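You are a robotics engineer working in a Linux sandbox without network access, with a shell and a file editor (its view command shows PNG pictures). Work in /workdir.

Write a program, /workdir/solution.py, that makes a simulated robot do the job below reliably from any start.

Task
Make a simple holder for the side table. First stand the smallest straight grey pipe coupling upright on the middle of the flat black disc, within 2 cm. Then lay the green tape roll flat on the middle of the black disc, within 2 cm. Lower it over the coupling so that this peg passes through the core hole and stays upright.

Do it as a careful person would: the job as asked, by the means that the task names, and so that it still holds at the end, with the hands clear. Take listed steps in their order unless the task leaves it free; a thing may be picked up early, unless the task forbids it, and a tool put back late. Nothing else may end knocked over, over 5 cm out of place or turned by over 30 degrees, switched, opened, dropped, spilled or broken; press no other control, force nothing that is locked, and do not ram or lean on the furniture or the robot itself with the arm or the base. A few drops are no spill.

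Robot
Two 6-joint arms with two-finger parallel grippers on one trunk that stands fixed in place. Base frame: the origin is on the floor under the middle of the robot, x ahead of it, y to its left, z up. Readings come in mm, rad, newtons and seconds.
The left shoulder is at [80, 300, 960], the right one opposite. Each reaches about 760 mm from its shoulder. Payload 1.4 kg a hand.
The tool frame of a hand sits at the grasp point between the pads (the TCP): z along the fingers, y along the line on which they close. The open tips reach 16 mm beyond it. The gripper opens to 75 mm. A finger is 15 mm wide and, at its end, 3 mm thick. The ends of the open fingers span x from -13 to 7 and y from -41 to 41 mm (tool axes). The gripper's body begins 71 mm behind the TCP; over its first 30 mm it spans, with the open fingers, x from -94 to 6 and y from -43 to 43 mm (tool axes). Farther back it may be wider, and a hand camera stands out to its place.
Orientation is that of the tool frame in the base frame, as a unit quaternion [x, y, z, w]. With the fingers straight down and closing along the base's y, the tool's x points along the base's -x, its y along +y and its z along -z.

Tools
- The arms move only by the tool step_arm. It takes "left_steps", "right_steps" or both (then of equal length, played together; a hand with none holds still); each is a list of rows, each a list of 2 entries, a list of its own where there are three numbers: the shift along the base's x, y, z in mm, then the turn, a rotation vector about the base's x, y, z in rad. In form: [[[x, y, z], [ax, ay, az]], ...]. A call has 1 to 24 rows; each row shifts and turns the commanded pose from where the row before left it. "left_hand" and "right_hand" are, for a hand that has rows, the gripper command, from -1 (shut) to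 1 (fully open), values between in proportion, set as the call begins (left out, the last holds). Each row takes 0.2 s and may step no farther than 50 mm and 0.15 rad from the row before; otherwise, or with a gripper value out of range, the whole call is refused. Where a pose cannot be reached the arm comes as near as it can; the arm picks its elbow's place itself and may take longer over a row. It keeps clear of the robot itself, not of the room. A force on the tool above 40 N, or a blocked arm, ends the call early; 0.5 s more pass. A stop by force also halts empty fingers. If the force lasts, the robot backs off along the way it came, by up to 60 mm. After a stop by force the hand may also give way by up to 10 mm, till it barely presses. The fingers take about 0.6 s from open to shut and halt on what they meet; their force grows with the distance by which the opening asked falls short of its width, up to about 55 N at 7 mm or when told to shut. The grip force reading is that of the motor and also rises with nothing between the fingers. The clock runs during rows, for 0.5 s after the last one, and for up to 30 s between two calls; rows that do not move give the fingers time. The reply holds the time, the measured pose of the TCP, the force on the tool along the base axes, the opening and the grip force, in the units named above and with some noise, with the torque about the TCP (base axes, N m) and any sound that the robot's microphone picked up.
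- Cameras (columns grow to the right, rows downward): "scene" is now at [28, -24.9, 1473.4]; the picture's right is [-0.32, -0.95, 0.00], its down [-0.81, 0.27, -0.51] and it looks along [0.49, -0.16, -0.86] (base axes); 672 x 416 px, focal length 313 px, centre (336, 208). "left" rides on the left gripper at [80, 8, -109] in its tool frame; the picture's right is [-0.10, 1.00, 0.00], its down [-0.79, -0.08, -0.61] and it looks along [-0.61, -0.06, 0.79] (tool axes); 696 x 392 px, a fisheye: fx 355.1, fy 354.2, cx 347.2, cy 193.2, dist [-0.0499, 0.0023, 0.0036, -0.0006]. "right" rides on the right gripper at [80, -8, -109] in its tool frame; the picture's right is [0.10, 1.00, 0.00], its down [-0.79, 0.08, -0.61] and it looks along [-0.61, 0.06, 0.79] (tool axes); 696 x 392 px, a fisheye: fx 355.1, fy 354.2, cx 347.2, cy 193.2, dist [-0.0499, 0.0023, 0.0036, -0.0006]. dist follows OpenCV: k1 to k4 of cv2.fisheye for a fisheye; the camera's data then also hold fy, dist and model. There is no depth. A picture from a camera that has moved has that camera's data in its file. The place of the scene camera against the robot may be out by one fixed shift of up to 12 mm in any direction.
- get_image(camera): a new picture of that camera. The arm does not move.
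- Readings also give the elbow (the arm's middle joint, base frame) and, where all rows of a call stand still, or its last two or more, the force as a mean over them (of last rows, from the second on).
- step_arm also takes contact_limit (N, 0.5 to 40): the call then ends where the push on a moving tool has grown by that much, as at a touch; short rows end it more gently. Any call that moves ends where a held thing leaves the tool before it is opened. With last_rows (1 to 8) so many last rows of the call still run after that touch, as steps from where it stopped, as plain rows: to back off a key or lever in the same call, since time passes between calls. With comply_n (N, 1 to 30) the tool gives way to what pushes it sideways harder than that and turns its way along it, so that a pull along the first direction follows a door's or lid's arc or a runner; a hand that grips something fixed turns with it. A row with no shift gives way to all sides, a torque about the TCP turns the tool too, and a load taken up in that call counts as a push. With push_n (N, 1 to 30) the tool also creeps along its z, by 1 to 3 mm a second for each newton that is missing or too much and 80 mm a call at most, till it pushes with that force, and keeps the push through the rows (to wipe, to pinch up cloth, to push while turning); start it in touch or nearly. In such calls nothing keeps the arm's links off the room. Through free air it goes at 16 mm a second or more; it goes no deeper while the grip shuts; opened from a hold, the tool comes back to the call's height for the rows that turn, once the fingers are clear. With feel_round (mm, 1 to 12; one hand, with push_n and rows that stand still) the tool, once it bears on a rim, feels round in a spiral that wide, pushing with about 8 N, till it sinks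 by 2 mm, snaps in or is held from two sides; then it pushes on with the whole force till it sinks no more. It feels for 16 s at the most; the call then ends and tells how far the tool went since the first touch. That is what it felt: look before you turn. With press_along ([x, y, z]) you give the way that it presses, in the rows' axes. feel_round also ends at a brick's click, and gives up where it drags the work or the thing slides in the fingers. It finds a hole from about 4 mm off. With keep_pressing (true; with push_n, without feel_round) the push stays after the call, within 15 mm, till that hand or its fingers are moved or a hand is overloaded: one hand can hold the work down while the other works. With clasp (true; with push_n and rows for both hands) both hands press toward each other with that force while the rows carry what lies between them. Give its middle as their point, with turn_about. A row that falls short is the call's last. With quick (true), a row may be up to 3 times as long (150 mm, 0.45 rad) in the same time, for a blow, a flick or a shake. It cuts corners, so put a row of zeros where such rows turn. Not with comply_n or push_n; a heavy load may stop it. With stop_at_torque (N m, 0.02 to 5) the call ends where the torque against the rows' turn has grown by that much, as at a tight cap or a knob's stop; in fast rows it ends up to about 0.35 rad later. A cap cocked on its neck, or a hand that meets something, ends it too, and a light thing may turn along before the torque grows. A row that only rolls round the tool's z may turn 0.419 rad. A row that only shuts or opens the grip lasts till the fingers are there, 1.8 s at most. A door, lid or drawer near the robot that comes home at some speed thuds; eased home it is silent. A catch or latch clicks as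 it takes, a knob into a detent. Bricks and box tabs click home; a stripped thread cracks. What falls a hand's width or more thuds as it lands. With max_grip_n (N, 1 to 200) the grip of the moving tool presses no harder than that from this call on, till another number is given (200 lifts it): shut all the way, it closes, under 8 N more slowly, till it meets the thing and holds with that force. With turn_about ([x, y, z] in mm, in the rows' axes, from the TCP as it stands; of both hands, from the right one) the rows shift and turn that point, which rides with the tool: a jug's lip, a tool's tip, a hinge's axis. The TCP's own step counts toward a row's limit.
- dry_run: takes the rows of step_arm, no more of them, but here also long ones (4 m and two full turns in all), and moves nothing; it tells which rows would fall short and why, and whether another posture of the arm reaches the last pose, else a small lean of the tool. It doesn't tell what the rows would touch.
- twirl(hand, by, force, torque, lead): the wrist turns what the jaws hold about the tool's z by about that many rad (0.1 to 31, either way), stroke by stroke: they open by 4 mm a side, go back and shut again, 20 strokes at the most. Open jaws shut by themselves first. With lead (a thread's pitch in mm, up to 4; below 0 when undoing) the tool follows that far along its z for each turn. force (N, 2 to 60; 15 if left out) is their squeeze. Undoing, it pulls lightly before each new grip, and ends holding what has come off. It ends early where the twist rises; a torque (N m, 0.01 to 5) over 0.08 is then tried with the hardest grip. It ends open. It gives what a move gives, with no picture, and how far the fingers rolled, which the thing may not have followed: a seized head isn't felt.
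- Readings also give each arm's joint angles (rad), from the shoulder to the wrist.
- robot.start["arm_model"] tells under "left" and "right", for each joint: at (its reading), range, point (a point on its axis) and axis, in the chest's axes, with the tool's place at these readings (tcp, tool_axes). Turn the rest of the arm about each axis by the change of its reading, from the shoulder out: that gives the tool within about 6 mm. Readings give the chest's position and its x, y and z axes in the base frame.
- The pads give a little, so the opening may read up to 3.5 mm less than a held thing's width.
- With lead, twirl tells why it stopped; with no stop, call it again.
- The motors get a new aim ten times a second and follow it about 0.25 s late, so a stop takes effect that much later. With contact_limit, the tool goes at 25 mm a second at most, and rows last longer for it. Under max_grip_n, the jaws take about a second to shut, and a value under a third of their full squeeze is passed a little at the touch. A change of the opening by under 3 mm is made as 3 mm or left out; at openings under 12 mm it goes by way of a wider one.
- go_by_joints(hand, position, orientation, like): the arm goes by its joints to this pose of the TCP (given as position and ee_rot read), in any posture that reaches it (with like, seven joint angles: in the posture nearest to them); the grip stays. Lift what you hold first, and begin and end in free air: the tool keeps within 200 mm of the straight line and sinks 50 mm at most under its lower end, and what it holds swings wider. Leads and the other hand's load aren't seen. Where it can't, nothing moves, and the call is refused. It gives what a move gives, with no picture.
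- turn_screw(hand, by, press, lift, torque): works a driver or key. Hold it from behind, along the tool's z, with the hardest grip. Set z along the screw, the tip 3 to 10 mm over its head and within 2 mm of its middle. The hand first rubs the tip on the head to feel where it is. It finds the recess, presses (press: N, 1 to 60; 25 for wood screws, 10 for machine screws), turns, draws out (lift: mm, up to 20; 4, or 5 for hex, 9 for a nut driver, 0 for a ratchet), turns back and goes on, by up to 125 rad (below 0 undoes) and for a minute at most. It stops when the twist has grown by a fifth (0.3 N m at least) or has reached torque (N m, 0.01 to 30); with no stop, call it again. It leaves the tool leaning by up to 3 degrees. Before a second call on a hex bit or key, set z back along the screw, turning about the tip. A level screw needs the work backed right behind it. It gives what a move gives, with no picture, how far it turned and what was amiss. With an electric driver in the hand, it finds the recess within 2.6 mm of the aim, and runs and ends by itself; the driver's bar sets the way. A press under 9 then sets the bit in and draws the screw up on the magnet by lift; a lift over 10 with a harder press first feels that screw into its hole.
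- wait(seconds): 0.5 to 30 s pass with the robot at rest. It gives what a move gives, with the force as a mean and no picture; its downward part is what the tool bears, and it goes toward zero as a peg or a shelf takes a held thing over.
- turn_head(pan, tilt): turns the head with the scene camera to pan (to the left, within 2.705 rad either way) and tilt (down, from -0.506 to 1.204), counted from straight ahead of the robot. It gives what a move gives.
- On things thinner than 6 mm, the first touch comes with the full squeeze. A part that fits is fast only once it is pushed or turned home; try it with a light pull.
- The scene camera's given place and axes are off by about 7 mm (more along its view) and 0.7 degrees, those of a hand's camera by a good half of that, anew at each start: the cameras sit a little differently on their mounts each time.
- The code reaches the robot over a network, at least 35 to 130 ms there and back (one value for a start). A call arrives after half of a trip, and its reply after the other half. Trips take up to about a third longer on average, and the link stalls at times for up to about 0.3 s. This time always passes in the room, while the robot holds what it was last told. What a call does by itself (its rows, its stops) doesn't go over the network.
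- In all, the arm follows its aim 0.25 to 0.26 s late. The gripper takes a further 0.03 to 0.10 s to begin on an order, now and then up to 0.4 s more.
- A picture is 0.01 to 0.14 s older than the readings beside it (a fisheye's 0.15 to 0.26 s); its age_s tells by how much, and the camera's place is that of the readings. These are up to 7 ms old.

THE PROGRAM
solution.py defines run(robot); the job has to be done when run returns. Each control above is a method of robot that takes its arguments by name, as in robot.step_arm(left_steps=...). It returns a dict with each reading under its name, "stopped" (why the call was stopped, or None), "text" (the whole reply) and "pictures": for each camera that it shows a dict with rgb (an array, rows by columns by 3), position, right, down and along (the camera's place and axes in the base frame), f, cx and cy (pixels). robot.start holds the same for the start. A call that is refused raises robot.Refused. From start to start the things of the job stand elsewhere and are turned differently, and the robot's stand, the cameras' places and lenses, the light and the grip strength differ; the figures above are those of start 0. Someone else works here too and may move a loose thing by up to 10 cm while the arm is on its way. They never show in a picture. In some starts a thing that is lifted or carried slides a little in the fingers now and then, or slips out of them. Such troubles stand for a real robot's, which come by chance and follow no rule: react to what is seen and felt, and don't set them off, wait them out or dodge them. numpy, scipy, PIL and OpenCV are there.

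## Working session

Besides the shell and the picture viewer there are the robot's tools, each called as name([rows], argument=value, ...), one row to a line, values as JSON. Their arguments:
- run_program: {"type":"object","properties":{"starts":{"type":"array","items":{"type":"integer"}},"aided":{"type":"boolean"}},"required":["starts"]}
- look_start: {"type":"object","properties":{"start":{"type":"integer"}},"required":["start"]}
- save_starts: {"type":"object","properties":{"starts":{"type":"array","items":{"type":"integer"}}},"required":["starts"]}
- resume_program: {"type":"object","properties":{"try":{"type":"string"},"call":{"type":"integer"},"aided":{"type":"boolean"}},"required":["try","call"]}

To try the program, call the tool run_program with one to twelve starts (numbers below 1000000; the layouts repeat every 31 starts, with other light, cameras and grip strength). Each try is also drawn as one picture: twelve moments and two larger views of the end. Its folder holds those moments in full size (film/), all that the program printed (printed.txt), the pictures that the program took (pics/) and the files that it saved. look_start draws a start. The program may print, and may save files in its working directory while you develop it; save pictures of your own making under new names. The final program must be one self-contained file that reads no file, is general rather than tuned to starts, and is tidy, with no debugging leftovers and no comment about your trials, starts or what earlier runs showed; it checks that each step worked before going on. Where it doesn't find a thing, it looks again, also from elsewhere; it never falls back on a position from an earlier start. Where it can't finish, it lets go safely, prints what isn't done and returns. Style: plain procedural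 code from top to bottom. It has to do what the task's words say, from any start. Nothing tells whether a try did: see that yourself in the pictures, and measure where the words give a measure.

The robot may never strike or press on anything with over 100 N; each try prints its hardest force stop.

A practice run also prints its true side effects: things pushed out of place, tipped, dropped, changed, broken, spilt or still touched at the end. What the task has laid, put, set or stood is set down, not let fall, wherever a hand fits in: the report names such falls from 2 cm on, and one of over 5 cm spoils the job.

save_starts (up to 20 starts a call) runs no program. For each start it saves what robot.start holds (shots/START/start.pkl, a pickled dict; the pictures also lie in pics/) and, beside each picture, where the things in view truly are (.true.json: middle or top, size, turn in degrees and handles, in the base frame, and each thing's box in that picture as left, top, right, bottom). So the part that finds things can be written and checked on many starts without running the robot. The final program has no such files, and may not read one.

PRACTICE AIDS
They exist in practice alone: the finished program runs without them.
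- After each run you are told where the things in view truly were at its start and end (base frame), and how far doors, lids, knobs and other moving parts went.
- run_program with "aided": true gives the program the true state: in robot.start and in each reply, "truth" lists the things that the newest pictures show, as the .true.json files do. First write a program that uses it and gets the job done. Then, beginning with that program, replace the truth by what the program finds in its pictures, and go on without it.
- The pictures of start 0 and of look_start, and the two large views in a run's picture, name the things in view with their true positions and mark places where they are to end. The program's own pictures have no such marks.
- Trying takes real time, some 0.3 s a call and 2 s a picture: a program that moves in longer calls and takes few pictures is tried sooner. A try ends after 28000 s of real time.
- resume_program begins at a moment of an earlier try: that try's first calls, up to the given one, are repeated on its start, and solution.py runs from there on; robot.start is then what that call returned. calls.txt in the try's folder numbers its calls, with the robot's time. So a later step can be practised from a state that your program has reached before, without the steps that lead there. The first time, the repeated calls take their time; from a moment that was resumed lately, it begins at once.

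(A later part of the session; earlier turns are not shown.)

```bash
cd /workdir/dev; cat p2_scene.py p3_arms.py
```

```text
# ---------------------------------------------------------------- the head camera

MAP_X, MAP_Y, MAP_STEP = (350, 950), (-700, 700), 4.0
WORK_Y = 550.0
HEAD_POSES = ((0.0, 0.95), (0.3, 0.85), (-0.3, 0.85))


def map_points(height):
    points = grid((*MAP_X, MAP_STEP), (*MAP_Y, MAP_STEP), (height, height, 1))
    return points.reshape(-1, int((MAP_Y[1] - MAP_Y[0]) / MAP_STEP) + 1, 3)


def tint(colours):
    """Blueness and greenness, whatever the brightness."""
    red, green, blue = np.moveaxis(np.log(cv2.GaussianBlur(colours, (0, 0), 0.8) + 4), -1, 0)
    return np.stack([blue - red, green - (red + blue) / 2], -1)


def blobs(mask):
    count, labels = cv2.connectedComponents(mask.astype(np.uint8))
    return [labels == i for i in range(1, count)]


def grown(mask, distance):
    return cv2.distanceTransform((~mask).astype(np.uint8), cv2.DIST_L2, 5) * MAP_STEP <= distance


def without_specks(mask, cells):
    return cv2.morphologyEx(mask.astype(np.uint8), cv2.MORPH_OPEN, np.ones((cells, cells))) > 0


def read_scene(picture):
    """Maps the table from a picture of the head camera; gives None if the disc isn't in it.

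    The map holds the disc, the peg and roll where they were found, the table's front "edge",
    and as "clutter" the outlines of all else, in rows of x, y, radius and height.
    """
    view = new_view(picture, picture["position"], camera_axes(picture))
    wood = np.median(colours_at(view, grid((560, 800, 10), (-400, 300, 10), (TABLE_GUESS, TABLE_GUESS, 1))), 0)
    add_layers(view, wood / TABLE_TINT)
    disc = new_thing("disc", [650, 0, TABLE_GUESS])
    disc["foot"] += ranked(view, disc, grid((-200, 220, 4), (-480, 480, 4), (0, 0, 1)), blur=1.0)[0]
    disc = fit(view, disc, disc["foot"], tilt=0.1 * DEG, height=8, reaches=SHORT_REACH)
    if disc["share"] < 0.4 or disc["hits"] < 40:
        return None
    top = disc["foot"][2]
    table = {"disc": new_thing("disc", disc["foot"])}

    points = map_points(top)
    wood_tint = tint(np.float32([[wood]]))[0, 0]
    bare = without_specks((abs(tint(colours_at(view, points)) - wood_tint) < [0.09, 0.06]).all(-1), 5)
    table["edge"] = points[np.argmax(bare.mean(1) > 0.3), 0, 0] + 20
    on_table = points[..., 0] > table["edge"]
    on_disc = np.linalg.norm(points - disc["foot"], axis=-1) < RADIUS["disc"] + 12

    # The roll is a green patch and the peg a bluish one, each with free table around it.
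    for kind, level, area in (("roll", 5.0, 2700), ("peg", 16.0, 900)):
        blueness, greenness = np.moveaxis(tint(colours_at(view, map_points(top + level))) - wood_tint, -1, 0)
        mask = greenness > 0.25 if kind == "roll" else (blueness > np.where(on_disc, 0.31, 0.24)) & (greenness < 0.1)
        best = 0.3
        for blob in blobs(mask & on_table & (abs(points[..., 1]) < WORK_Y)):
            size = blob.sum() * MAP_STEP ** 2 / area
            if 0.2 < size < 3:
                around = grown(blob, 36) & ~grown(blob, 16) & on_table
                score = (bare | on_disc)[around].mean() * min(size, 1 / size) ** 0.5
                if score > best:
                    best, table[kind] = score, new_thing(kind, points[blob].mean(0))

    for kind in table.keys() & RADIUS.keys():
        hide(view, hull(table[kind]))
    known = grown(view["hidden"][pixel_index(view, project(view, points))] > 0, 10)
    table["clutter"] = np.zeros((0, 4))
    for blob in blobs(without_specks(~bare & on_table & ~known, 4)):
        rim = points[blob & grown(~blob, MAP_STEP)][::3]
        height = 120 if blob.sum() * MAP_STEP ** 2 > 100 ** 2 else 25
        table["clutter"] = np.vstack([table["clutter"], rim * [1, 1, 0] @ np.eye(3, 4) + [0, 0, 2, height]])
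    return table


def survey(robot, first):
    """Maps the table, turning the head on to its other poses while something is missing."""
    best = None
    for turn in range(first, first + len(HEAD_POSES)):
        pan, tilt = HEAD_POSES[turn % len(HEAD_POSES)]
        robot.turn_head(pan=pan, tilt=tilt)
        table = read_scene(robot.get_image(camera="scene")["pictures"]["scene"])
        if table and (best is None or len(table) > len(best)):
            best = table
        if best and "roll" in best and ("peg" in best or apart(best["roll"]["foot"], best["disc"]["foot"]) < 40):
            break
    if best is None:
        raise Setback("the black disc isn't in sight")
    return best


# ---------------------------------------------------------------- the arms

SHOULDER, SHOULDER_OFFSET = np.array([60.0, 300.0, 960.0]), 20.0
WRIST, WRIST_LINK, FULL_STRETCH = np.array([-44.0, 0.0, -166.4]), 74.0, 516.0
TCP, GRIP_POINT, FINGERTIP = np.zeros(3), np.array([3.0, 0.0, 9.0]), np.array([6.0, 0.0, 16.4])
FULL_OPENING = 75.0


def tool_axes(heading, tilt):
    """Fingers that point along the heading, tilted up from straight down, and close level."""
    angles = np.stack(np.broadcast_arrays(heading, -tilt), -1)
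    return Rotation.from_euler("ZY", angles).as_matrix() * [-1, 1, -1]


def turn_between(axes, wanted):
    return Rotation.from_matrix(wanted @ axes.T).as_rotvec()


def bearing(hand, point):
    return np.arctan2(point[1] - hand["shoulder"][1], point[0] - hand["shoulder"][0])


def slack(hand, position, axes):
    """How much farther the arm could stretch than it has to for this pose."""
    axes = axes @ hand["lean"].T
    wrist = position + axes @ WRIST - hand["shoulder"]
    out, fingers = unit(wrist * [1, 1, 0]), axes[..., 2]
    link = unit(out * (fingers * out).sum(-1, keepdims=True) + fingers * UP)
    return FULL_STRETCH - np.linalg.norm(wrist - WRIST_LINK * link - SHOULDER_OFFSET * out, axis=-1)


def take_readings(hand, reply):
    side = hand["side"]
    hand["at"] = np.array(reply[side + "_position"], float)
    hand["axes"] = Rotation.from_quat(reply[side + "_ee_rot"]).as_matrix() @ hand["lean"]
    hand["opening"], hand["borne"] = reply[side + "_grip_width"], reply[side + "_contact_force"][2]


def place_of(hand, spot):
    """Where a spot, given in the tool frame, now is."""
    return hand["at"] + hand["axes"] @ spot


def backward(axes):
    return -unit(axes[:, 2] * [1, 1, 0])


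def step(hand, shift=np.zeros(3), turn=np.zeros(3), rest=1, **options):
    """Moves a hand in one call."""
    count = int(np.clip(np.ceil(max(np.linalg.norm(shift) / 25, np.linalg.norm(turn) / 0.1)), 1, 22))
    rows = [[(shift / count).tolist(), (turn / count).tolist()]] * count + [[[0, 0, 0], [0, 0, 0]]] * rest
    try:
        reply = hand["robot"].step_arm(**{hand["side"] + "_steps": rows}, **options)
    except hand["robot"].Refused as refusal:
        raise Setback(f"a move of the {hand['side']} hand was refused: {refusal}")
    take_readings(hand, reply)
    if reply["stopped"]:
        raise Setback(f"the {hand['side']} hand was stopped: {reply['stopped']}")


def set_opening(hand, opening, **options):
    step(hand, rest=5, **{hand["side"] + "_hand": 2 * opening / FULL_OPENING - 1}, **options)


def way_to(hand, spot, target, axes):
    """The shift and turn that take a spot of the hand to the target.

    Where the arm is too short for that, the fingers are raised toward the level.
    """
    across = unit(np.cross(axes[:, 2], UP))
    for extra in np.arange(0, 12.1, 0.5):
        raised = rotation(extra * DEG * across) @ axes
        if slack(hand, target - raised @ spot, raised) > max(14 - 3 * extra, 5):
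            break
    else:
        raise Setback(f"the {hand['side']} hand can't reach far enough")
    turn = turn_between(hand["axes"], raised)
    if np.linalg.norm(turn) < 1.5 * DEG and slack(hand, target - hand["axes"] @ spot, hand["axes"]) > 4:
        return target - place_of(hand, spot), np.zeros(3)
    return target - raised @ spot - hand["at"], turn


def move_to(hand, spot, target, axes, near=5.0):
    """The soft joints stop short, so the move is repeated until the readings agree."""
    for attempt in range(5):
        shift, turn = way_to(hand, spot, target, axes)
        if np.linalg.norm(shift) < near and np.linalg.norm(turn) < 2.5 * DEG:
            return
        if attempt >= 3 and np.linalg.norm(shift) > 25:
            raise Setback(f"the {hand['side']} hand doesn't get to its place")
        step(hand, shift if attempt < 2 else 0.7 * shift, turn)


def line_up(hand, spot, target):
    """Brings a spot of the hand straight over the target, and up to it if it has sunk below."""
    for _ in range(6):
        miss = target - place_of(hand, spot)
        if apart(miss, TCP) < 1:
            return
        shift, turn = way_to(hand, spot, target + max(-miss[2], 0) * UP, hand["axes"])
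        step(hand, 0.7 * shift, 0.7 * turn)


def lower(hand, spot, target):
    """Lowers a spot of the hand to just over the target in small steps, or until the hand is borne.

    push is how far the command has run ahead of the hand; the joints' friction takes up some of it.
    """
    push, miss = 0.0, target - place_of(hand, spot)
    while miss[2] < -2.5 and push < (5 if hand["borne"] > 5 else 10 if miss[2] > -5 else 24):
        steer = 0.6 if push < 7 and miss[2] < -5 else 0
        step(hand, np.array([*np.clip(steer * miss[:2], -2, 2), -3]), rest=0)
        before, miss = miss, target - place_of(hand, spot)
        sunk = miss[2] - before[2]
        push = max(push + 3 - sunk - 0.5 * max(sunk, 0), 0)
    if push > 11:
        step(hand, (push - 8) * UP)


# ---------------------------------------------------------------- the hand cameras

def new_hand(robot, side):
    """A hand's state. Its "lean" turns the read tool axes into the true ones, "top" is the
    table's height by its readings, and its camera's "mount" and its "load" are in the tool frame.
    "rest" is where, and with which tool axes, the load can be set down if need be.
    "blind" lists the places and tool axes at which its camera lost sight of a thing.
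    """
    hand = {"robot": robot, "side": side, "shoulder": SHOULDER * [1, 1 if side == "left" else -1, 1],
            "lean": np.eye(3), "top": TABLE_GUESS, "levelled": False, "mount": None, "fingers_seen": 0,
            "load": None, "blind": []}
    take_readings(hand, robot.start)
    return hand


def take_picture(hand):
    """A picture of the hand's camera, taken again if the arm crept meanwhile."""
    for _ in range(3):
        before = hand["at"]
        picture = hand["robot"].get_image(camera=hand["side"])["pictures"][hand["side"]]
        take_readings(hand, hand["robot"].wait(seconds=0.5))
        if np.linalg.norm(hand["at"] - before) < 0.8:
            break
    return picture


def measure_mount(hand, picture):
    """Finds from the open fingers where the camera really sits, and its colour cast."""
    read_axes = hand["axes"] @ hand["lean"].T
    view = new_view(picture, (picture["position"] - hand["at"]) @ read_axes, read_axes.T @ camera_axes(picture))
    add_layers(view, np.ones(3))
    fingers = dict(new_thing("fingers", TCP), opening=hand["opening"])
    fingers["foot"] += ranked(view, fingers, grid(*[(-13.5, 13.5, 1.5)] * 3), blur=2.5)[0]
    fingers = fit(view, fingers, view["place"], tilt=0.1 * DEG, height=2, sideways=2, yaw=0.1 * DEG)
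    if fingers["hits"] > max(hand["fingers_seen"], 30):
        hand["fingers_seen"] = fingers["hits"]
        hand["mount"] = (view["place"] - fingers["foot"]) @ fingers["axes"], fingers["axes"].T @ view["axes"]
        faces = grid((-10, 0, 1), (-1, 1, 2), (-30, -10, 1)) * [1, hand["opening"] / 2 + 2, 1]
        hand["cast"] = colours_at(view, fingers["foot"] + faces).mean(0)
    if hand["mount"] is None:
        raise Setback(f"the {hand['side']} camera doesn't show the fingers")


def from_tool(hand, thing):
    return moved(thing, hand["axes"], shift=hand["at"])


def to_tool(hand, thing):
    return moved(moved(thing, shift=-hand["at"]), hand["axes"].T)


def look(hand, picture=None):
    """A view from the hand. It also measures anew how the load sits in the fingers."""
    place, axes = hand["mount"]
    view = new_view(picture or take_picture(hand), hand["at"] + hand["axes"] @ place, hand["axes"] @ axes)
    add_layers(view, hand["cast"])
    if hand["load"]:
        load = seek(view, from_tool(hand, hand["load"]), 14, 14, tilt=6 * DEG, least=0.45)
        if load is None:
            raise Setback(f"the {hand['load']['kind']} isn't seen in the fingers")
        hand["load"] = to_tool(hand, load)
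        hide(view, hull(load))
    for side in (1, -1):
        hide(view, hand["at"] + finger_corners(side, hand["opening"]) @ hand["axes"].T)
    return view


def find_disc(hand, view, disc, spread, rise, tilt, least=0.4):
    """Finds the disc. As it lies level, it also tells how the hand really leans."""
    found = seek(view, new_thing("disc", disc["foot"]), spread, rise, tilt, least=least)
    if found is None:
        return None
    righting = rotation(turn_onto(found["axes"][:, 2], UP))
    hand["lean"] = Rotation.from_matrix(hand["lean"] @ hand["axes"].T @ righting @ hand["axes"]).as_matrix()
    hand["axes"] = righting @ hand["axes"]
    view["place"], view["axes"] = hand["at"] + righting @ (view["place"] - hand["at"]), righting @ view["axes"]
    return moved(found, righting, hand["at"])
```

```bash
cd /workdir/dev; cat p4_plan.py
```

```text
# ---------------------------------------------------------------- planning

TILTS, SWINGS = np.arange(26, 63, 2) * DEG, np.arange(-40, 41, 10) * DEG
RIGHTING_TILT, RIGHTING_SWINGS = 54 * DEG, np.array([-108, 108]) * DEG
DRAG_FROM, DRAG_TO, DRAG_TILT, DRAG_ROLL = 707.0, 680.0, 62 * DEG, 60 * DEG
OPEN_FOR = {"peg": 52.0, "fallen peg": 62.0, "roll": FULL_OPENING}
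CAMERA_BALL = [80.0, 0.0, -111.0, 14.0]
LINE_OF_SIGHT = [[57.0, 0.0, -70.0, 0.0], [35.0, 0.0, -30.0, 0.0]]
WAY_ROUND = 5.0
NO_PLAN = {"cost": np.inf}


def grip_height(kind, tilt):
    """A hand held nearly level grips higher up, to keep its camera off the table."""
    return np.interp(tilt, [50 * DEG, 57 * DEG], {"peg": [25, 27], "fallen peg": [15, 16], "roll": [10.5, 15.5]}[kind])


def hand_balls(opening):
    """Balls in the tool frame (x, y, z, radius) that cover a hand."""
    half = opening / 2
    finger = [[0, half + 1, 10, 7], [-6, half + 4, -12, 12], [-8, half + 12, -50, 14],
              [-25, 30, -90, 32], [-75, 25, -90, 26]]
    return np.vstack([finger, np.array(finger) * [1, -1, 1, 1], [[*WRIST, 40]], [CAMERA_BALL]])


def nearest_hand(hands, point):
    return min(hands, key=lambda hand: apart(hand["shoulder"], point))


def is_on_disc(table, thing):
    return thing is not table["disc"] and apart(thing["foot"], table["disc"]["foot"]) < DISC_BLACK


def is_threaded(table):
    return "peg" in table and "roll" in table and apart(table["roll"]["foot"], table["peg"]["foot"]) < ROLL_CORE / 2


def foot_for(hand, table, thing):
    """Where a thing's foot is by this hand's readings."""
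    return np.array([*thing["foot"][:2], hand["top"] + DISC_FACE * is_on_disc(table, thing)])


def obstacles(table, but):
    """All but the named things, as upright cylinders in rows of x, y, radius and height."""
    things = [table[name] for name in ("disc", "peg", "roll") if name in table and name not in but]
    known = [[*thing["foot"][:2], RADIUS[thing["kind"]], HEIGHT[thing["kind"]] + DISC_FACE * is_on_disc(table, thing)]
             for thing in things]
    return np.vstack([table["clutter"], *known, [0, 0, 0, 0]])


def room(hand, things, at, axes, balls):
    """For each pose of the hand, the least gap between its balls and the obstacles."""
    centres = at[:, None] + np.einsum("nij,bj->nbi", axes, balls[:, :3])
    things = things[np.argsort(np.hypot(*(things[:, :2] - at.mean(0)[:2]).T) - things[:, 2])[:150]]
    beside = np.linalg.norm(centres[:, :, None, :2] - things[:, :2], axis=-1) - things[:, 2]
    above = centres[:, :, None, 2] - hand["top"] - things[:, 3]
    return (np.maximum(beside, 1.5 * above - 0.5 * balls[:, 3:]) - balls[:, 3:]).min((1, 2))


def stances(hand, table, kind, foot, lift, tilts=TILTS, swings=SWINGS):
    """For each tilt, the cost of the best way to hold a thing at foot, and the tool axes for it.

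    A swing is a heading counted from the bearing. The hand has to reach lift higher as well,
    though over the disc it may gain the last of its reach by raising the fingers.
    """
    all_tilts, all_swings = (values.ravel() for values in np.meshgrid(tilts, swings, indexing="ij"))
    axes = tool_axes(bearing(hand, foot) + all_swings, all_tilts)
    at = foot + np.outer(grip_height(kind, all_tilts), UP) - axes @ GRIP_POINT
    spare = slack(hand, at + lift * UP, axes)
    on_disc = bool(apart(foot, table["disc"]["foot"]) < RADIUS["disc"])
    but = [kind.split()[-1]] + ["disc"] * on_disc + ["peg"] * (lift > HEIGHT["peg"])
    gap = room(hand, obstacles(table, but), at, axes, np.vstack([hand_balls(OPEN_FOR[kind]), LINE_OF_SIGHT]))
    camera = at + axes @ CAMERA_BALL[:3]
    camera_gap = np.maximum(camera[:, 2] - hand["top"], (table["edge"] - camera[:, 0]) / 2) - CAMERA_BALL[3]
    costs = ((all_swings / (20 * DEG)).clip(-2.5, 2.5) ** 2 + (np.maximum(35 - spare, 0) / 14) ** 2
             + (np.maximum(25 - gap, 0) / 8) ** 2 + (np.maximum(8 - camera_gap, 0) / 4) ** 2)
    for place, blind_axes in hand["blind"]:
        costs += 8 * (apart(place, foot) < 20) * (axes[:, :, 2] @ blind_axes[:, 2] > np.cos(12 * DEG))
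    costs[(spare < (-20 if lift and on_disc else 7)) | (np.cos(all_swings) < -0.35)] = np.inf
    best = costs.reshape(len(tilts), -1).argmin(1) + len(swings) * np.arange(len(tilts))
    return costs[best], axes[best]


def cheapest(plans):
    return min(plans, key=lambda plan: plan["cost"], default=NO_PLAN)


def join(hand, job, tilts, pick, place, goal, extra=0.0):
    """The cheapest plan from the stances for picking a thing and for placing it at the goal."""
    costs = pick[0] + place[0] + ((tilts - 38 * DEG) / (15 * DEG)) ** 2 + extra
    i = costs.argmin()
    return {"hand": hand, "job": job, "cost": costs[i], "tilt": tilts[i], "goal": goal,
            "pick_axes": pick[1][i], "place_axes": place[1][i]}


def plan_to_disc(hands, table, thing):
    """The best plan for taking the peg or the roll to its place on the disc.

    The hand keeps its tilt all the way, so that the thing stays upright. On a far disc the peg
    is stood a little short of the middle, toward the hand that will bring the roll.
    """
    kind, plans = thing["kind"], []
    for hand in hands:
        if kind == "roll":
            job, goal, lift = "thread", foot_for(hand, table, table["peg"]), HEIGHT["peg"] + 12
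        else:
            centre = foot_for(hand, table, table["disc"]) + DISC_FACE * UP
            shoulder = nearest_hand(hands, centre)["shoulder"]
            short = np.interp(apart(shoulder, centre), [665, 712], [0, 12])
            job, goal, lift = "stand", centre + short * unit((shoulder - centre) * [1, 1, 0]), 12
        pick = stances(hand, table, kind, foot_for(hand, table, thing), 0)
        plans.append(join(hand, job, TILTS, pick, stances(hand, table, kind, goal, lift), goal))
    return cheapest(plans)


def gaps_at(table, name, spots):
    """How much free table the named thing would have around it at each spot."""
    things = obstacles(table, [name])
    return (np.linalg.norm(spots[:, None, :2] - things[:, :2], axis=-1) - things[:, 2]).min(1) - RADIUS[name]


def free_spots(table, name, depths):
    """Places at the given depths from the table's front edge that have room all round."""
    spots = grid(depths, (-350, 350, 50), (0, 0, 1)) + [table["edge"], 0, 0]
    return spots[gaps_at(table, name, spots) > 30]


def spot_beside_disc(table, name, start, axes):
    """Where to halt on the way to the disc: over free table, well in from its edge, with the disc in view."""
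    turns = np.arange(-110, 111, 10) * DEG
    ways = rotation(np.outer(turns, UP)) @ backward(axes)
    spots = table["disc"]["foot"] + (RADIUS["disc"] + RADIUS[name] + 10) * ways
    costs = ((turns / (35 * DEG)) ** 2 + np.linalg.norm(spots - start, axis=1) / 60
             + np.maximum(table["edge"] + 35 - spots[:, 0], 0) + np.maximum(9 - gaps_at(table, name, spots), 0) / 2)
    return spots[costs.argmin()]


def plan_to_table(hands, table, kind, onward):
    """The best plan for moving a thing to a free spot; with onward, to one that suits the way on."""
    picks = [stances(hand, table, kind, foot_for(hand, table, table[kind]), 0) for hand in hands]
    plans = []
    for spot in free_spots(table, kind, (55, 135, 40)):
        extra = plan_to_disc(hands, table, new_thing(kind, spot))["cost"] if onward else 0
        for hand, pick in zip(hands, picks):
            goal = spot + hand["top"] * UP
            plans.append(join(hand, "shift", TILTS, pick, stances(hand, table, kind, goal, 12), goal, extra))
    return cheapest(plans)


def plan_righting(hands, table):
    """The best plan for a fallen peg.

    Gripped across from one end, it comes upright when the hand tilts back by a quarter turn,
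    which the arm can do only sideways and close by. Otherwise it is first laid to suit that grip.
    """
    peg, kind, tilts, plans = table["peg"], "fallen peg", np.array([RIGHTING_TILT]), []
    along = np.arctan2(peg["axes"][1, 0], peg["axes"][0, 0])
    for hand in hands:
        foot, stands = foot_for(hand, table, peg), []
        for goal in free_spots(table, "peg", (35, 75, 20)) + hand["top"] * UP:
            cost, axes = stances(hand, table, "peg", goal, 20, tilts - 90 * DEG, RIGHTING_SWINGS)
            stands.append((cost + (table["edge"] + 75 - goal[0]) / 20, axes, goal))
        ahead = min([stand[0][0] for stand in stands] + [50]) + 2 * WAY_ROUND
        for quarter in range(4):
            swing = (along + quarter * 90 * DEG - bearing(hand, foot) + np.pi) % (2 * np.pi) - np.pi
            pick = stances(hand, table, kind, foot, 0, swings=[swing])
            for goal in free_spots(table, "peg", (75, 115, 40)) + hand["top"] * UP:
                place = stances(hand, table, kind, goal, 12, swings=np.array([-65, 65] if quarter % 2 else [0]) * DEG)
                plans.append(join(hand, "shift", TILTS, pick, place, goal, ahead + apart(goal, foot) / 200))
            if quarter % 2 == 0:
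                pick = stances(hand, table, kind, foot, 0, tilts, [swing])
                plans += [join(hand, "right", tilts, pick, stand, stand[2]) for stand in stands]
    return cheapest(plans)


def plan_drag(hand, table):
    """The plan for a roll beyond the grip's reach. Rolled to one side, the hand reaches farther."""
    foot = foot_for(hand, table, table["roll"])
    heading, things, plans = bearing(hand, foot), obstacles(table, ["roll"]), []
    goal = foot - (apart(hand["shoulder"], foot) - DRAG_TO) * flat(heading)
    for side in (1, -1):
        axes = tool_axes(heading, DRAG_TILT) @ rotation(side * DRAG_ROLL * UP)
        way = np.linspace(foot, goal, 4) - RADIUS["roll"] * flat(heading) + HEIGHT["roll"] * UP - axes @ FINGERTIP
        gap = room(hand, things, way, np.array([axes] * 4), hand_balls(0)).min()
        plans.append({"hand": hand, "job": "drag", "cost": -gap, "goal": goal, "pick_axes": axes, "tilt": DRAG_TILT})
    return cheapest(plans)


def choose_plan(hands, table, name, aside):
    """Takes a thing aside or to the disc; to the disc by way of a free spot where that is much easier."""
    thing, near = table[name], nearest_hand(hands, table[name]["foot"])
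    if thing["kind"] == "fallen peg":
        plan = plan_righting(hands, table)
    elif name == "roll" and apart(near["shoulder"], thing["foot"]) > DRAG_FROM and not is_on_disc(table, thing):
        plan = plan_drag(near, table)
    elif aside:
        plan = plan_to_table(hands, table, name, onward=False)
    else:
        plan = plan_to_disc(hands, table, thing)
        if plan["cost"] > 2 * WAY_ROUND:
            other = plan_to_table(hands, table, name, onward=True)
            plan = other if other["cost"] + WAY_ROUND < plan["cost"] else plan
    if not np.isfinite(plan["cost"]):
        raise Setback(f"no hand can move the {name} as needed")
    return plan
```

```bash
cd /workdir/dev; cat p5_task.py
```

```text
# ---------------------------------------------------------------- looking around

CRUISE_HEIGHT = 135.0
PARK = np.array([260.0, 400.0, 990.0])
VIEW_SWINGS = np.array([0, 30, -30]) * DEG
SEARCH_PLACES = [np.array([x, y, 0.0]) for y in (90, -90, 270, -270) for x in (590, 720)]


def within_reach(hand, position, axes):
    """The position, drawn back toward the shoulder until the arm reaches it with ease."""
    back = -10 * flat(bearing(hand, position))
    while slack(hand, position, axes) < 30 and apart(position, hand["shoulder"]) > 200:
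        position = position + back
    return position


def travel(hand, position, axes):
    """Goes up and over everything to above a position, or as near as the hand reaches with ease."""
    height = hand["top"] + CRUISE_HEIGHT
    if hand["at"][2] < height - 25:
        move_to(hand, TCP, within_reach(hand, np.array([*hand["at"][:2], height]), hand["axes"]), hand["axes"], near=15)
    move_to(hand, TCP, within_reach(hand, np.array([*position[:2], height]), axes), axes, near=15)


def park(hands, but=None):
    """Takes the hands out of the head camera's view and out of each other's way."""
    for hand in hands:
        position = PARK * [1, np.sign(hand["shoulder"][1]), 1]
        if hand is not but and apart(hand["at"], position) > 40:
            travel(hand, position, tool_axes(bearing(hand, position), 10 * DEG))


def look_at(hands, hand, point, swing):
    """Goes to where the hand's camera looks down on a point of the table, and gives that view."""
    park(hands, but=hand)
    heading = bearing(hand, point) + swing
    travel(hand, point - 120 * flat(heading), tool_axes(heading, 25 * DEG))
    set_opening(hand, FULL_OPENING)
    picture = take_picture(hand)
    measure_mount(hand, picture)
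    return look(hand, picture)


def seek_loose(view, name, foot, spread, rise, tilt):
    """Finds the roll or the peg, which may be standing or fallen."""
    found = [seek(view, new_thing(name, foot), spread, rise, tilt)]
    if name == "peg" and not (found[0] and found[0]["share"] > 0.8):
        found += [seek(view, new_thing("fallen peg", foot, heading), spread, rise, tilt, 20 * DEG, least=0.62)
                  for heading in np.arange(0, 180, 20) * DEG]
    return max(filter(None, found), key=lambda thing: thing["share"], default=None)


def inspect_disc(hands, hand, table):
    """Looks closely at the disc and at what is on it, and corrects the map."""
    table["disc"] = new_thing("disc", foot_for(hand, table, table["disc"]))
    for swing in VIEW_SWINGS:
        view = look_at(hands, hand, table["disc"]["foot"], swing)
        disc = find_disc(hand, view, table["disc"], 80, 65, 5 * DEG, least=0.6)
        if disc:
            break
    else:
        raise Setback(f"the {hand['side']} camera doesn't show the disc")
    shift = (disc["foot"] - table["disc"]["foot"]) * [1, 1, 0]
    hand["top"], hand["levelled"], table["disc"] = disc["foot"][2], True, disc
    table["clutter"][:, :2] += shift[:2]
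    table["edge"] += shift[0]
    for name in table.keys() & {"roll", "peg"}:
        table[name] = new_thing(name, table[name]["foot"] + shift)

    face = disc["foot"] + DISC_FACE * UP
    roll, peg = seek(view, new_thing("roll", face), 30, 0, tilt=0.3 * DEG), None
    if roll:
        table["roll"] = dict(roll, seen=True)
        peg = seek(view, dict(new_thing("peg", roll["foot"]), sunk=True), 4, 0, tilt=0.3 * DEG)
    if peg is None and seek(view, new_thing("peg", face), 25, 0, tilt=0.3 * DEG, least=0.45):
        peg = seek_loose(view, "peg", face, 25, 0, 1 * DEG)
    if peg:
        table["peg"] = {"kind": peg["kind"], "foot": peg["foot"], "axes": peg["axes"], "seen": True}


def inspect_thing(hands, table, name):
    """Looks closely at the peg or the roll. If it isn't where the map has it, the table is searched."""
    if table.get(name, {}).get("seen"):
        return
    looks = [(table[name]["foot"], swing) for swing in VIEW_SWINGS if name in table]
    for place, swing in looks + [(place, 0) for place in SEARCH_PLACES]:
        hand = nearest_hand(hands, place)
        view = look_at(hands, hand, place, swing)
        for spread, rise, least in ((50, 8, 0.55), (130, 15, 0.7)):
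            found = seek_loose(view, name, np.array([*place[:2], hand["top"]]), spread, rise, 3 * DEG)
            if found and found["share"] > least:
                table[name] = dict(found, seen=True)
                return
    raise Setback(f"the {name} isn't found")


# ---------------------------------------------------------------- picking and placing

CLEAR_OF_PEG = DISC_FACE + HEIGHT["peg"] + 25


def find_again(hand, thing, spread, rise):
    found = seek(look(hand), thing, spread, rise)
    if found is None:
        hand["blind"].append((thing["foot"], hand["axes"]))
        raise Setback(f"the {thing['kind']} isn't seen where it was")
    return found


def check_grip(hand):
    kind = hand["load"]["kind"]
    widths = {"peg": [28], "fallen peg": [28, 38.5], "roll": [60.5]}[kind]
    if min(abs(hand["opening"] - width) for width in widths) > 3.5:
        raise Setback(f"the {kind} isn't in the fingers")


def hold_depth(load):
    """How far up between the fingers a load reaches."""
    return HEIGHT[load["kind"]] - ((FINGERTIP - load["foot"])[::2] / load["axes"][::2, 2]).max()


def check_hold(hand):
    """Looks at the load; one that has slid down to the fingertips has to be gripped anew."""
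    view = look(hand)
    if hold_depth(hand["load"]) < min(hand["first_hold"] - 5, 3):
        raise Setback(f"the {hand['load']['kind']} has slid down to the fingertips")
    return view


def pick_up(plan, table, thing):
    """Closes in on the thing, looking again at each stage, and grips it."""
    hand, kind, axes = plan["hand"], thing["kind"], plan["pick_axes"]
    back, height = backward(axes), grip_height(kind, plan["tilt"])
    thing = dict(thing, foot=foot_for(hand, table, thing))
    travel(hand, thing["foot"] + 80 * back, axes)
    set_opening(hand, OPEN_FOR[kind])
    for behind, above, near, spread, rise in ((80, 50, 10, 45, 25), (25, 28, 5, 20, 10), (0, 12, 3, 10, 6)):
        move_to(hand, GRIP_POINT, thing["foot"] + behind * back + (height + above) * UP, axes, near)
        thing = find_again(hand, thing, spread, rise)
        if slack(hand, thing["foot"] + height * UP - axes @ GRIP_POINT, axes) < -5:
            raise Setback(f"the {kind} now lies too far off for this grip")
    for _ in range(4):
        move_to(hand, GRIP_POINT, thing["foot"] + height * UP, axes, near=2)
        thing = find_again(hand, thing, 8, 5)
        if (abs(thing["foot"] + height * UP - place_of(hand, GRIP_POINT)) < 3).all():
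            break
    set_opening(hand, 0, max_grip_n=40)
    load = to_tool(hand, thing)
    hand["load"], hand["rest"] = moved(load, shift=-middle(load) * [0, 1, 0]), (thing["foot"], axes)
    hand["first_hold"] = hold_depth(load)
    check_grip(hand)


def load_foot(hand):
    return place_of(hand, hand["load"]["foot"])


def camera_dip(hand, axes):
    """How far the camera would reach below the table's top with the load standing on the disc."""
    return CAMERA_BALL[3] + 1 - DISC_FACE - (axes @ (CAMERA_BALL[:3] - hand["load"]["foot"]))[2]


def move_load(hand, foot, axes, near=5.0):
    """Moves the load's foot to a place, with tool axes near the given ones that hold it upright.

    A load that has turned in the fingers is left leaning a little rather than have the camera hang low.
    """
    axes = rotation(turn_onto(axes @ hand["load"]["axes"][:, 2], UP)) @ axes
    axes = rotation(np.clip(camera_dip(hand, axes) / 2.3, 0, 8) * DEG * unit(np.cross(UP, axes[:, 2]))) @ axes
    move_to(hand, hand["load"]["foot"], foot, axes, near)
    check_grip(hand)


def lower_load(hand, foot):
    """Lowers the load over the disc, stopping before the camera would touch the table."""
    lowest = hand["top"] + DISC_FACE + camera_dip(hand, hand["axes"]) - 1
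    lower(hand, hand["load"]["foot"], np.array([*foot[:2], max(foot[2], lowest)]))
    check_grip(hand)


def carry(hand, table, foot, axes):
    """Carries the load until it is over foot, no higher than what lies on the way calls for.

    At full stretch the hand draws back as it lifts, unless it takes the roll off the peg.
    """
    load, start, start_axes = hand["load"], load_foot(hand), hand["axes"]
    shares = np.linspace(0, 1, 12)[:, None]
    way_axes = rotation(shares * turn_between(start_axes, axes)) @ start_axes
    way = (start + shares * (foot - start)) * [1, 1, 0] - way_axes @ load["foot"]
    radius = RADIUS[load["kind"]]
    balls = np.vstack([hand_balls(hand["opening"]), [*load["foot"] + radius * load["axes"][:, 2], radius]])
    lowest = hand["top"] + CLEAR_OF_PEG if is_threaded(table) else start[2]
    for height in np.maximum(hand["top"] + np.array([32, 45, 60, 80, 110, 150]), lowest):
        gaps = room(hand, obstacles(table, [load["kind"].split()[-1]]), way + height * UP, way_axes, balls)
        if gaps.min() > np.clip(gaps[0] - 1, 3, 12):
            break
    lacking = 0 if is_threaded(table) else max(0, 30 + (height - start[2]) / 2 - slack(hand, hand["at"], start_axes))
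    move_load(hand, np.array([*start[:2], height]) - 0.7 * lacking * flat(bearing(hand, start)), start_axes, near=8)
    check_hold(hand)
    start = load_foot(hand)
    legs = int(apart(start, foot) // 110 + 1)
    for share in np.arange(1, legs + 1) / legs:
        point, turn = start + share * (foot - start), share * turn_between(start_axes, axes)
        move_load(hand, np.array([*point[:2], height]), rotation(turn) @ start_axes, near=10)


def let_go(hand):
    """Opens the fingers and draws them up and back from the thing."""
    set_opening(hand, OPEN_FOR[hand["load"]["kind"]])
    hand["load"], back = None, backward(hand["axes"])
    step(hand, 12 * UP + (4 * back if slack(hand, hand["at"], hand["axes"]) < 20 else 0))
    step(hand, 40 * UP + 35 * back)


def set_on_table(hand, foot):
    """Lowers the load until the table bears it, and lets go."""
    look(hand)
    lower(hand, hand["load"]["foot"], foot - 25 * UP)
    if load_foot(hand)[2] > foot[2] + 20:
        raise Setback(f"the {hand['load']['kind']} doesn't come down on the table")
    let_go(hand)


def shift_thing(plan, table):
    carry(plan["hand"], table, plan["goal"], plan["place_axes"])
    set_on_table(plan["hand"], plan["goal"])


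def right_peg(plan, table):
    hand, foot, axes = plan["hand"], plan["goal"], plan["place_axes"]
    carry(hand, table, foot, tool_axes(bearing(hand, foot), RIGHTING_TILT))
    travel(hand, foot, axes)
    hand["load"], hand["rest"] = as_peg(hand["load"], np.array(CAMERA_BALL[:3])), (foot, axes)
    look(hand)
    move_load(hand, foot + 28 * UP, axes)
    set_on_table(hand, foot)


def drag_roll(plan, table):
    """Draws the roll nearer, with the shut fingertips pressed on its near wall."""
    hand, axes, back = plan["hand"], plan["pick_axes"], backward(plan["pick_axes"])
    roll = dict(table["roll"], foot=foot_for(hand, table, table["roll"]))
    wall = (ROLL_CORE + RADIUS["roll"]) / 2 * back + HEIGHT["roll"] * UP
    travel(hand, roll["foot"] + 100 * back, axes)
    set_opening(hand, FULL_OPENING)
    for behind, above, spread, rise in ((70, 55, 45, 25), (15, 45, 20, 10)):
        move_to(hand, FINGERTIP, roll["foot"] + wall + behind * back + above * UP, axes)
        roll = find_again(hand, roll, spread, rise)
    set_opening(hand, 0)
    move_to(hand, FINGERTIP, roll["foot"] + wall + 18 * UP, axes)
    roll = find_again(hand, roll, 10, 6)
    line_up(hand, FINGERTIP, roll["foot"] + wall + 8 * UP)
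    lower(hand, FINGERTIP, roll["foot"] + wall - 12 * UP)
    step(hand, apart(roll["foot"], plan["goal"]) * back)
    step(hand, 45 * UP)
    if apart(find_again(hand, roll, 130, 15)["foot"], roll["foot"]) < 10:
        raise Setback("the roll doesn't follow the fingertips")


# ---------------------------------------------------------------- the two steps of the job

NEAR_MIDDLE, LIMIT = 16.0, 19.0


def follow_disc(hand, table, view):
    """Finds the disc again from a hand that is on its way to it, also if it has been moved."""
    for spread in (25, 130):
        disc = find_disc(hand, view, table["disc"], spread, 25, 0.7 * DEG)
        if disc:
            table["disc"], hand["top"] = disc, disc["foot"][2]
            return disc["foot"]
    raise Setback("the disc isn't where it was")


def carry_to_disc(plan, table):
    """Carries the load to beside the disc and finds that again. Gives the goal, counted from the disc's foot."""
    hand, axes = plan["hand"], plan["place_axes"]
    table["disc"] = new_thing("disc", foot_for(hand, table, table["disc"]))
    aim = plan["goal"] - table["disc"]["foot"]
    spot = spot_beside_disc(table, hand["load"]["kind"], load_foot(hand), axes)
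    carry(hand, table, spot, axes)
    hand["rest"] = spot, axes
    follow_disc(hand, table, check_hold(hand))
    return aim


def stand_peg(plan, table):
    hand, axes = plan["hand"], plan["place_axes"]
    aim = carry_to_disc(plan, table)
    goal = table["disc"]["foot"] + aim
    for _ in range(4):
        move_load(hand, goal + 22 * UP + 4 * backward(axes), axes)
        before, goal = goal, follow_disc(hand, table, look(hand)) + aim
        if apart(before, goal) > 10:
            continue
        line_up(hand, hand["load"]["foot"], goal + 12 * UP)
        for _ in range(2):
            lower_load(hand, goal)
            goal = follow_disc(hand, table, look(hand)) + aim
            if load_foot(hand)[2] < goal[2] + 4:
                break
        off_middle = apart(load_foot(hand), goal - aim)
        if load_foot(hand)[2] < goal[2] + 11 and off_middle < min(apart(aim, TCP) + 5, NEAR_MIDDLE - 1):
            let_go(hand)
            return
    raise Setback("the peg doesn't come down on the middle of the disc")


def follow_peg(hand, table):
    """Measures where the peg stands, in the same picture that shows how the roll is held."""
    view, offset = look(hand), table["peg"]["foot"] - table["disc"]["foot"]
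    centre = follow_disc(hand, table, view)
    table["peg"] = new_thing("peg", centre + offset)
    if load_foot(hand)[2] < centre[2] + DISC_FACE + HEIGHT["peg"] - 4:
        return table["peg"]["foot"]
    peg = seek(view, table["peg"], 8, 0, tilt=0.3 * DEG, least=0.4)
    if peg is None or apart(peg["foot"], centre) > LIMIT:
        hand["blind"].append((table["peg"]["foot"], hand["axes"]))
        raise Setback("the peg isn't seen standing on the middle of the disc")
    table["peg"] = new_thing("peg", [*peg["foot"][:2], centre[2] + DISC_FACE])
    return table["peg"]["foot"]


def centre_over_peg(hand, table):
    """Works the roll down to just over the peg, until a picture shows the two in line."""
    for attempt in range(7):
        top = follow_peg(hand, table) + HEIGHT["peg"] * UP
        miss, gap = apart(load_foot(hand), top), load_foot(hand)[2] - top[2]
        if gap < -4 or (miss < 2.5 + attempt / 4 and gap < 12 + attempt):
            return True
        if gap < 1:
            break
        if miss > 1.5:
            line_up(hand, hand["load"]["foot"], top + np.clip(gap, 4, 15) * UP)
        if miss < 5 and gap >= 12:
            lower_load(hand, top + 6 * UP)
    return miss < 4.5


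def thread_roll(plan, table):
    hand, axes, tall = plan["hand"], plan["place_axes"], HEIGHT["peg"]
    aim = carry_to_disc(plan, table)
    foot = table["disc"]["foot"] + aim
    move_load(hand, foot + 65 * unit((load_foot(hand) - foot) * [1, 1, 0]) + (tall + 22) * UP, axes)
    table["peg"] = new_thing("peg", follow_disc(hand, table, look(hand)) + aim)
    for _ in range(4):
        move_load(hand, table["peg"]["foot"] + (tall + 22) * UP, axes)
        lower_load(hand, table["peg"]["foot"] + (tall + 17) * UP)
        if not centre_over_peg(hand, table):
            continue
        foot = table["peg"]["foot"]
        for _ in range(2):
            lower_load(hand, foot)
            if load_foot(hand)[2] > foot[2] + tall - 5:
                break
            look(hand)
            if load_foot(hand)[2] < foot[2] + 5:
                break
        if load_foot(hand)[2] < foot[2] + 17:
            let_go(hand)
            return
    raise Setback("the roll doesn't go over the peg")


# ---------------------------------------------------------------- the whole job

JOBS = {"stand": stand_peg, "thread": thread_roll, "shift": shift_thing, "right": right_peg, "drag": drag_roll}
ROUNDS, MOST_SETBACKS = 25, 12


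def put_back(hand, table):
    """Takes the load, clear of the peg if that is near, back to over its last place of rest."""
    foot, axes = hand["rest"]
    start = load_foot(hand)
    if apart(start, foot) > 15:
        height = max(start[2], hand["top"] + 32)
        if hand["load"]["kind"] == "roll" and apart(start, table["disc"]["foot"]) < 70:
            height = max(height, hand["top"] + CLEAR_OF_PEG)
        move_load(hand, np.array([*start[:2], height]), hand["axes"], near=8)
        move_load(hand, np.array([*foot[:2], height]), axes, near=8)
        move_load(hand, foot + 25 * UP, axes)


def recover(hand, table):
    """After a setback: sets down what the hand still holds, if it can where it was, and lets go."""
    for stage in ("taking it back", "setting it down", "letting go"):
        try:
            take_readings(hand, hand["robot"].wait(seconds=1.5))
            holding = hand["opening"] > 15
            if stage == "taking it back" and holding:
                put_back(hand, table)
            elif stage == "setting it down" and holding:
                lower(hand, hand["load"]["foot"], np.array([*load_foot(hand)[:2], hand["top"] - 25]))
            elif stage == "letting go":
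                let_go(hand)
        except Setback as trouble:
            print(f"While {stage}: {trouble}.")


def next_move(hands, table):
    """Which thing to move next and whether it only has to go aside; None once the holder is finished."""
    inspect_thing(hands, table, "peg")
    peg, roll, centre = table["peg"], table.get("roll"), table["disc"]["foot"]
    if peg["kind"] == "peg":
        if is_threaded(table) and roll.get("seen"):
            return None if max(apart(peg["foot"], centre), apart(roll["foot"], centre)) < LIMIT else ("roll", True)
        if apart(peg["foot"], centre) < NEAR_MIDDLE:
            return "roll", False
    return ("roll", True) if roll and apart(roll["foot"], centre) < 70 else ("peg", False)


def run(robot):
    hands = [new_hand(robot, side) for side in ("left", "right")]
    table, setbacks, peg_stands = None, 0, False
    for _ in range(ROUNDS):
        try:
            park(hands)
            table = survey(robot, setbacks)
            near = nearest_hand(hands, table["disc"]["foot"])
            for hand in [other for other in hands if other is not near and not other["levelled"]] + [near]:
                inspect_disc(hands, hand, table)
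            move = next_move(hands, table)
            if move is None:
                park(hands)
                print("Done: the coupling stands on the middle of the disc, with the roll around it.")
                return
            name, aside = move
            peg_stands = name == "roll" and not aside
            inspect_thing(hands, table, name)
            plan = choose_plan(hands, table, name, aside)
            park(hands, but=plan["hand"])
            if plan["job"] != "drag":
                pick_up(plan, table, table[name])
            JOBS[plan["job"]](plan, table)
        except Setback as trouble:
            print(f"Setback: {trouble}.")
            setbacks += 1
            for hand in hands:
                if hand["load"]:
                    recover(hand, table)
            if setbacks == MOST_SETBACKS:
                break
    try:
        park(hands)
    except Setback as trouble:
        print(f"While drawing back: {trouble}.")
    print("Not done: " + ("" if peg_stands else "the coupling doesn't stand on the middle of the disc, and ")
          + "the roll doesn't lie around the coupling.")
```

```bash
cd /workdir/dev; cat kin.py; cat devlog.py; cat inject.py; cat t_end.py; ls /workdir; ls /workdir/tries 2>/dev/null | tail -30
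```

```text
import numpy as np, pickle
from scipy.spatial.transform import Rotation as Ro
from scipy.optimize import least_squares
def load(s=0):
    return pickle.load(open(f'/workdir/shots/{s}/start.pkl','rb'))
J=[0,1,3,4,5,6]
def fk(m,q):
    R=np.eye(3);t=np.zeros(3);pts=[]
    for k,i in enumerate(J):
        p=np.array(m['point'][i]);a=np.array(m['axis'][i]);a=a/np.linalg.norm(a)
        r=Ro.from_rotvec(a*(q[k]-m['at'][i])).as_matrix()
        pts.append(R@p+t+[0,0,960])
        t=t+R@(p-r@p);R=R@r
    return R@np.array(m['tcp'])+t+[0,0,960],R@np.array(m['tool_axes']).T,pts
def toolR(az,tilt,roll=0):
    R0=np.array([[-1,0,0],[0,1,0],[0,0,-1.]]).T
    return Ro.from_euler('z',az).as_matrix()@Ro.from_euler('y',-tilt).as_matrix()@R0@Ro.from_euler('z',roll).as_matrix()
def ik(m,p,R,q0=None):
    lo=np.array([m['range'][i][0] for i in J]);hi=np.array([m['range'][i][1] for i in J])
    if q0 is None:q0=np.array([m['at'][i] for i in J])
    def f(q):
        a,b,_=fk(m,q)
        return np.r_[a-p,200*Ro.from_matrix(b@R.T).as_rotvec()]
    r=least_squares(f,np.clip(q0,lo+1e-3,hi-1e-3),bounds=(lo,hi))
    return r.x,np.linalg.norm(r.fun)
if __name__=='__main__':
    m=load()['arm_model']['left']
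    for tilt in [0,20,30,40,45,50,55,60,65,70,80,90]:
        out=[]
        for z in [880,900,930,980]:
            q=None;best=None;first=None
            for r in range(300,800,5):
                q,e=ik(m,np.array([60+r,300,z]),toolR(0,np.radians(tilt)),q)
                if e<0.5:
                    best=(r,np.round(q,2)); first=first or r
            out.append((first,best[0]))
        R=toolR(0,np.radians(tilt))
        print(tilt,out,best[1],'cam',np.round(R@[80,8,-109]))


# ---- development logging (not part of the final program)
import pickle as _pk, time as _tm
np.set_printoptions(suppress=True, linewidth=200, precision=1)
_LOG = []; _S = {"n": 0, "truth": {}, "calls": 0}; _TXT = []; _print = print
def _say(*a): _TXT.append(" ".join(str(x) for x in a))
def print(*a): _say(*a); _print("[%d]" % _S["calls"], *a)
_NAMES = {"pipe coupling": "peg", "reactor disc": "disc", "insulating tape": "roll"}
class _Robot:
    def __init__(self, r): self._r = r; self.start = r.start; self.Refused = r.Refused
    def __getattr__(self, name):
        f = getattr(self._r, name)
        def call(**k):
            r = f(**k); _S["calls"] += 1
            if name == "get_image":
                _S["truth"] = {_NAMES[t["name"]]: t for t in r.get("truth", []) if t["name"] in _NAMES and max(t["size"]) != 56}
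                _S["n"] += 1
            if name == "step_arm":
                side = "left" if "left_steps" in k else "right"
                rows = np.array(k[side + "_steps"]).sum(0)
                extra = [l for l in r["text"].split("\n") if "reach" in l or "sound" in l or "hear" in l or "clear" in l]
                _say("   ", _S["calls"], "t%.0f" % r["time"], side[0], "cmd", rows[0], np.degrees(rows[1]) if rows[1].any() else "", "at", r[side + "_position"], "F", np.round(r[side + "_contact_force"]), "g", r[side + "_grip_width"], r["stopped"] or "", *extra)
            _LOG.append((name, k, {a: b for a, b in r.items() if a != "pictures"}))
            return r
        return call
_VIEWS = []
_best_fit = best_fit
def best_fit(view, thing, spread, rise, tilt, yaw):
    t = _best_fit(view, thing, spread, rise, tilt, yaw); tr = _S["truth"].get(t["kind"].split()[-1])
    if t["kind"] != "fallen peg" or t["share"] > 0.6 or yaw < 5 * DEG:
        _say("  pic", _S["n"], t["kind"], "foot", t["foot"], "moved", t["foot"] - thing["foot"], "lean", np.degrees(turn_onto(UP, t["axes"][:, 2]))[:2], "share %.2f %.0f" % (t["share"], t["hits"]), *(["yaw %.0f" % np.degrees(np.arctan2(*t["axes"][1::-1, 0]))] if t["kind"] == "fallen peg" else []),
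          *(["err", middle(t) - tr["centre"], "tilt", tr["tilt"]] if tr else []))
        if not _VIEWS or _VIEWS[-1][0] != _S["n"]: _VIEWS.append((_S["n"], []))
        _VIEWS[-1][1].append({"view": {k: (v.copy() if k == "hidden" else v) for k, v in view.items() if k not in ("layers", "slopes", "blueness")}, "thing": thing, "args": (spread, rise, tilt, yaw), "found": t, "ok": t["share"] > .55, "truth": tr, "cast": _S.get("cast")})
    return t
def _trace(name, show):
    f = globals()[name]
    def g(*a, **k):
        r = f(*a, **k); show(r, *a); return r
    globals()[name] = g
def _before(name):
    f = globals()[name]
    def g(*a, **k):
        _say(name, "call", _S["calls"]); return f(*a, **k)
    globals()[name] = g
_trace("add_layers", lambda r, v, c: _S.update(cast=c))
_trace("read_scene", lambda r, *a: _say("scene", r and {k: (v["foot"] if k in RADIUS else float(v) if k == "edge" else len(v)) for k, v in r.items()}))
_trace("choose_plan", lambda r, hs, t, n, a: print("PLAN", r["hand"]["side"], r["job"], t[n]["kind"], "cost %.1f" % r["cost"], "tilt %.0f" % (r["tilt"] / DEG), t[n]["foot"][:2].round(), "->", r["goal"][:2].round()))
_trace("inspect_disc", lambda r, hs, h, t: _say("inspected", h["side"], "lean", np.degrees(Rotation.from_matrix(h["lean"]).as_rotvec()), "top %.1f" % h["top"], "mount", h["mount"][0], h["fingers_seen"]))
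_trace("look", lambda r, h, *a: h["load"] and _say("  load in tool", h["load"]["foot"], h["load"]["axes"][:, 2] * 100, "slack %.0f" % slack(h, h["at"], h["axes"]), "tilt %.1f" % (np.arccos(-h["axes"][2, 2]) / DEG)))
for _n in ("pick_up", "carry", "lower", "let_go", "line_up", "recover"): _before(_n)
_run = run
def run(robot):
    t = _tm.process_time()
    try: _run(_Robot(robot))
    finally:
        print("cpu %.0f" % (_tm.process_time() - t), "pics", _S["n"])
        open("dev.txt", "w").write("\n".join(_TXT) + "\n")
        _pk.dump({"log": _LOG, "seeks": _VIEWS}, open("log.pkl", "wb"))


# ---- fault injection (development only)
_MAP = {542: "A", 646: "B", 674: "C", 572: "D", 703: "E", 715: "E", 581: "F", 575: "F", 620: "G", 597: "G", 630: "H", 661: "I"}
_I = {"mode": None, "done": set()}
def _once(key):
    if key in _I["done"]: return False
    _I["done"].add(key); print("INJECT", _I["mode"], key); return True
def _drop(hand):
    set_opening(hand, FULL_OPENING); set_opening(hand, FULL_OPENING); hand["load"] = None
    step(hand, 40 * UP + 20 * backward(hand["axes"]))
    raise Setback("injected drop")
_check_hold = check_hold
def check_hold(hand):
    v = _check_hold(hand); k = hand["load"]["kind"]; far = apart(load_foot(hand), _I["from"]) > 60
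    if (_I["mode"], k, far) in (("A", "roll", True), ("B", "roll", False), ("B", "peg", True)) and _once((k, far)): raise Setback("injected slide")
    return v
_pick_up = pick_up
def pick_up(plan, table, thing):
    _pick_up(plan, table, thing); _I["from"] = load_foot(plan["hand"])
_centre = centre_over_peg
def centre_over_peg(hand, table):
    if _I["mode"] == "I" and _once("over"): _drop(hand)
    r = _centre(hand, table)
    if _I["mode"] in "CD" and _once("centred"):
        if _I["mode"] == "D": lower_load(hand, table["peg"]["foot"] + 20 * UP)
        raise Setback("injected")
    return r
_follow_disc = follow_disc
def follow_disc(hand, table, view):
    r = _follow_disc(hand, table, view); k = hand["load"]["kind"]; d = apart(load_foot(hand), r)
    if _I["mode"] in "FG" and k == "roll" and d < 80 and _once("waypoint"):
        if _I["mode"] == "G": move_load(hand, load_foot(hand) + (r - load_foot(hand)) * [.55, .55, 0], hand["axes"])
        _drop(hand)
    if _I["mode"] == "H" and k == "peg" and d < 20 and _once("peg"): _drop(hand)
    return r
_choose = choose_plan
def choose_plan(hands, table, name, aside):
    global DRAG_FROM, DRAG_TO
    DRAG_FROM, DRAG_TO = 707, 680
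    if _I["mode"] == "E" and name == "roll" and _once("drag"):
        r = apart(nearest_hand(hands, table["roll"]["foot"])["shoulder"], table["roll"]["foot"]); DRAG_FROM, DRAG_TO = r - 5, r - 50
    return _choose(hands, table, name, aside)
_run2 = run
def run(robot):
    _I["mode"] = _MAP.get(round([t for t in robot.start["truth"] if t["name"] == "reactor disc"][0]["centre"][0]), "-")
    _run2(robot)
import sys
src=''.join(open('/workdir/dev/'+f).read() for f in('p1_vision.py','p2_scene.py','p3_arms.py'))
import pickle,glob
import os; src=src.replace("NEARSTEP",os.environ.get("NS","2"))
if os.environ.get("NB"): src=src.replace("0.2 * np.linalg.norm(eye):","0.2 * np.linalg.norm(eye) and not end_on:").replace(", arc(PEG_BORE, height, circle[::3], DARK)]","]")
exec(src)
np.set_printoptions(suppress=True,linewidth=200,precision=1)
YAW=float(sys.argv[1])*DEG; TILT=float(sys.argv[2])*DEG; V=len(sys.argv)>3
rows=[]
for f in sorted(glob.glob('../runs/0[012]*/log.pkl')):
    try: txt=open(f.replace('log.pkl','dev.txt')).read()
    except: continue
    if ' fallen peg cost' not in txt: continue
    for n,ss in pickle.load(open(f,'rb'))['seeks']:
        for s in ss:
            if s['thing']['kind']=='fallen peg' and len(s['args'])==4 and s['args'][3]<5*DEG and s['args'][2]<2*DEG:
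                v=s['view'];add_layers(v,s['cast'])
                t=best_fit(v,s['thing'],*s['args'][:2],TILT,YAW)
                p=as_peg(t,v['place']);eye=(v['place']-p['foot'])@p['axes'];ang=np.degrees(np.arctan2(np.hypot(*eye[:2]),eye[2]))
                e=middle(t)-s['truth']['centre'] if s['truth'] else middle(t)*np.nan
                eo=middle(s['found'])-s['truth']['centre'] if s['truth'] else e
                rows.append((ang,t['share'],s['found']['share'],np.linalg.norm(e),np.linalg.norm(eo)))
                if V and ang<30: print(f.split('/')[2],n,'ang %.0f'%ang,'share %.2f (%.2f) hits %.0f blue %.2f'%(t['share'],s['found']['share'],t['hits'],blue_share(v,t)),e if s['truth'] else t['foot'],eo if s['truth'] else '')
r=np.array(rows)
for m in (r[:,0]<30,r[:,0]>=30):
    q=r[m];print(len(q),'share new %.2f old %.2f'%(q[:,1].mean(),q[:,2].mean()),'below .5: %d / %d'%((q[:,1]<=.5).sum(),(q[:,2]<=.5).sum()),'err>12: %d / %d'%((q[:,3]>12).sum(),(q[:,4]>12).sum()))
dev
pics
runs
shots
solution.py
start0
```

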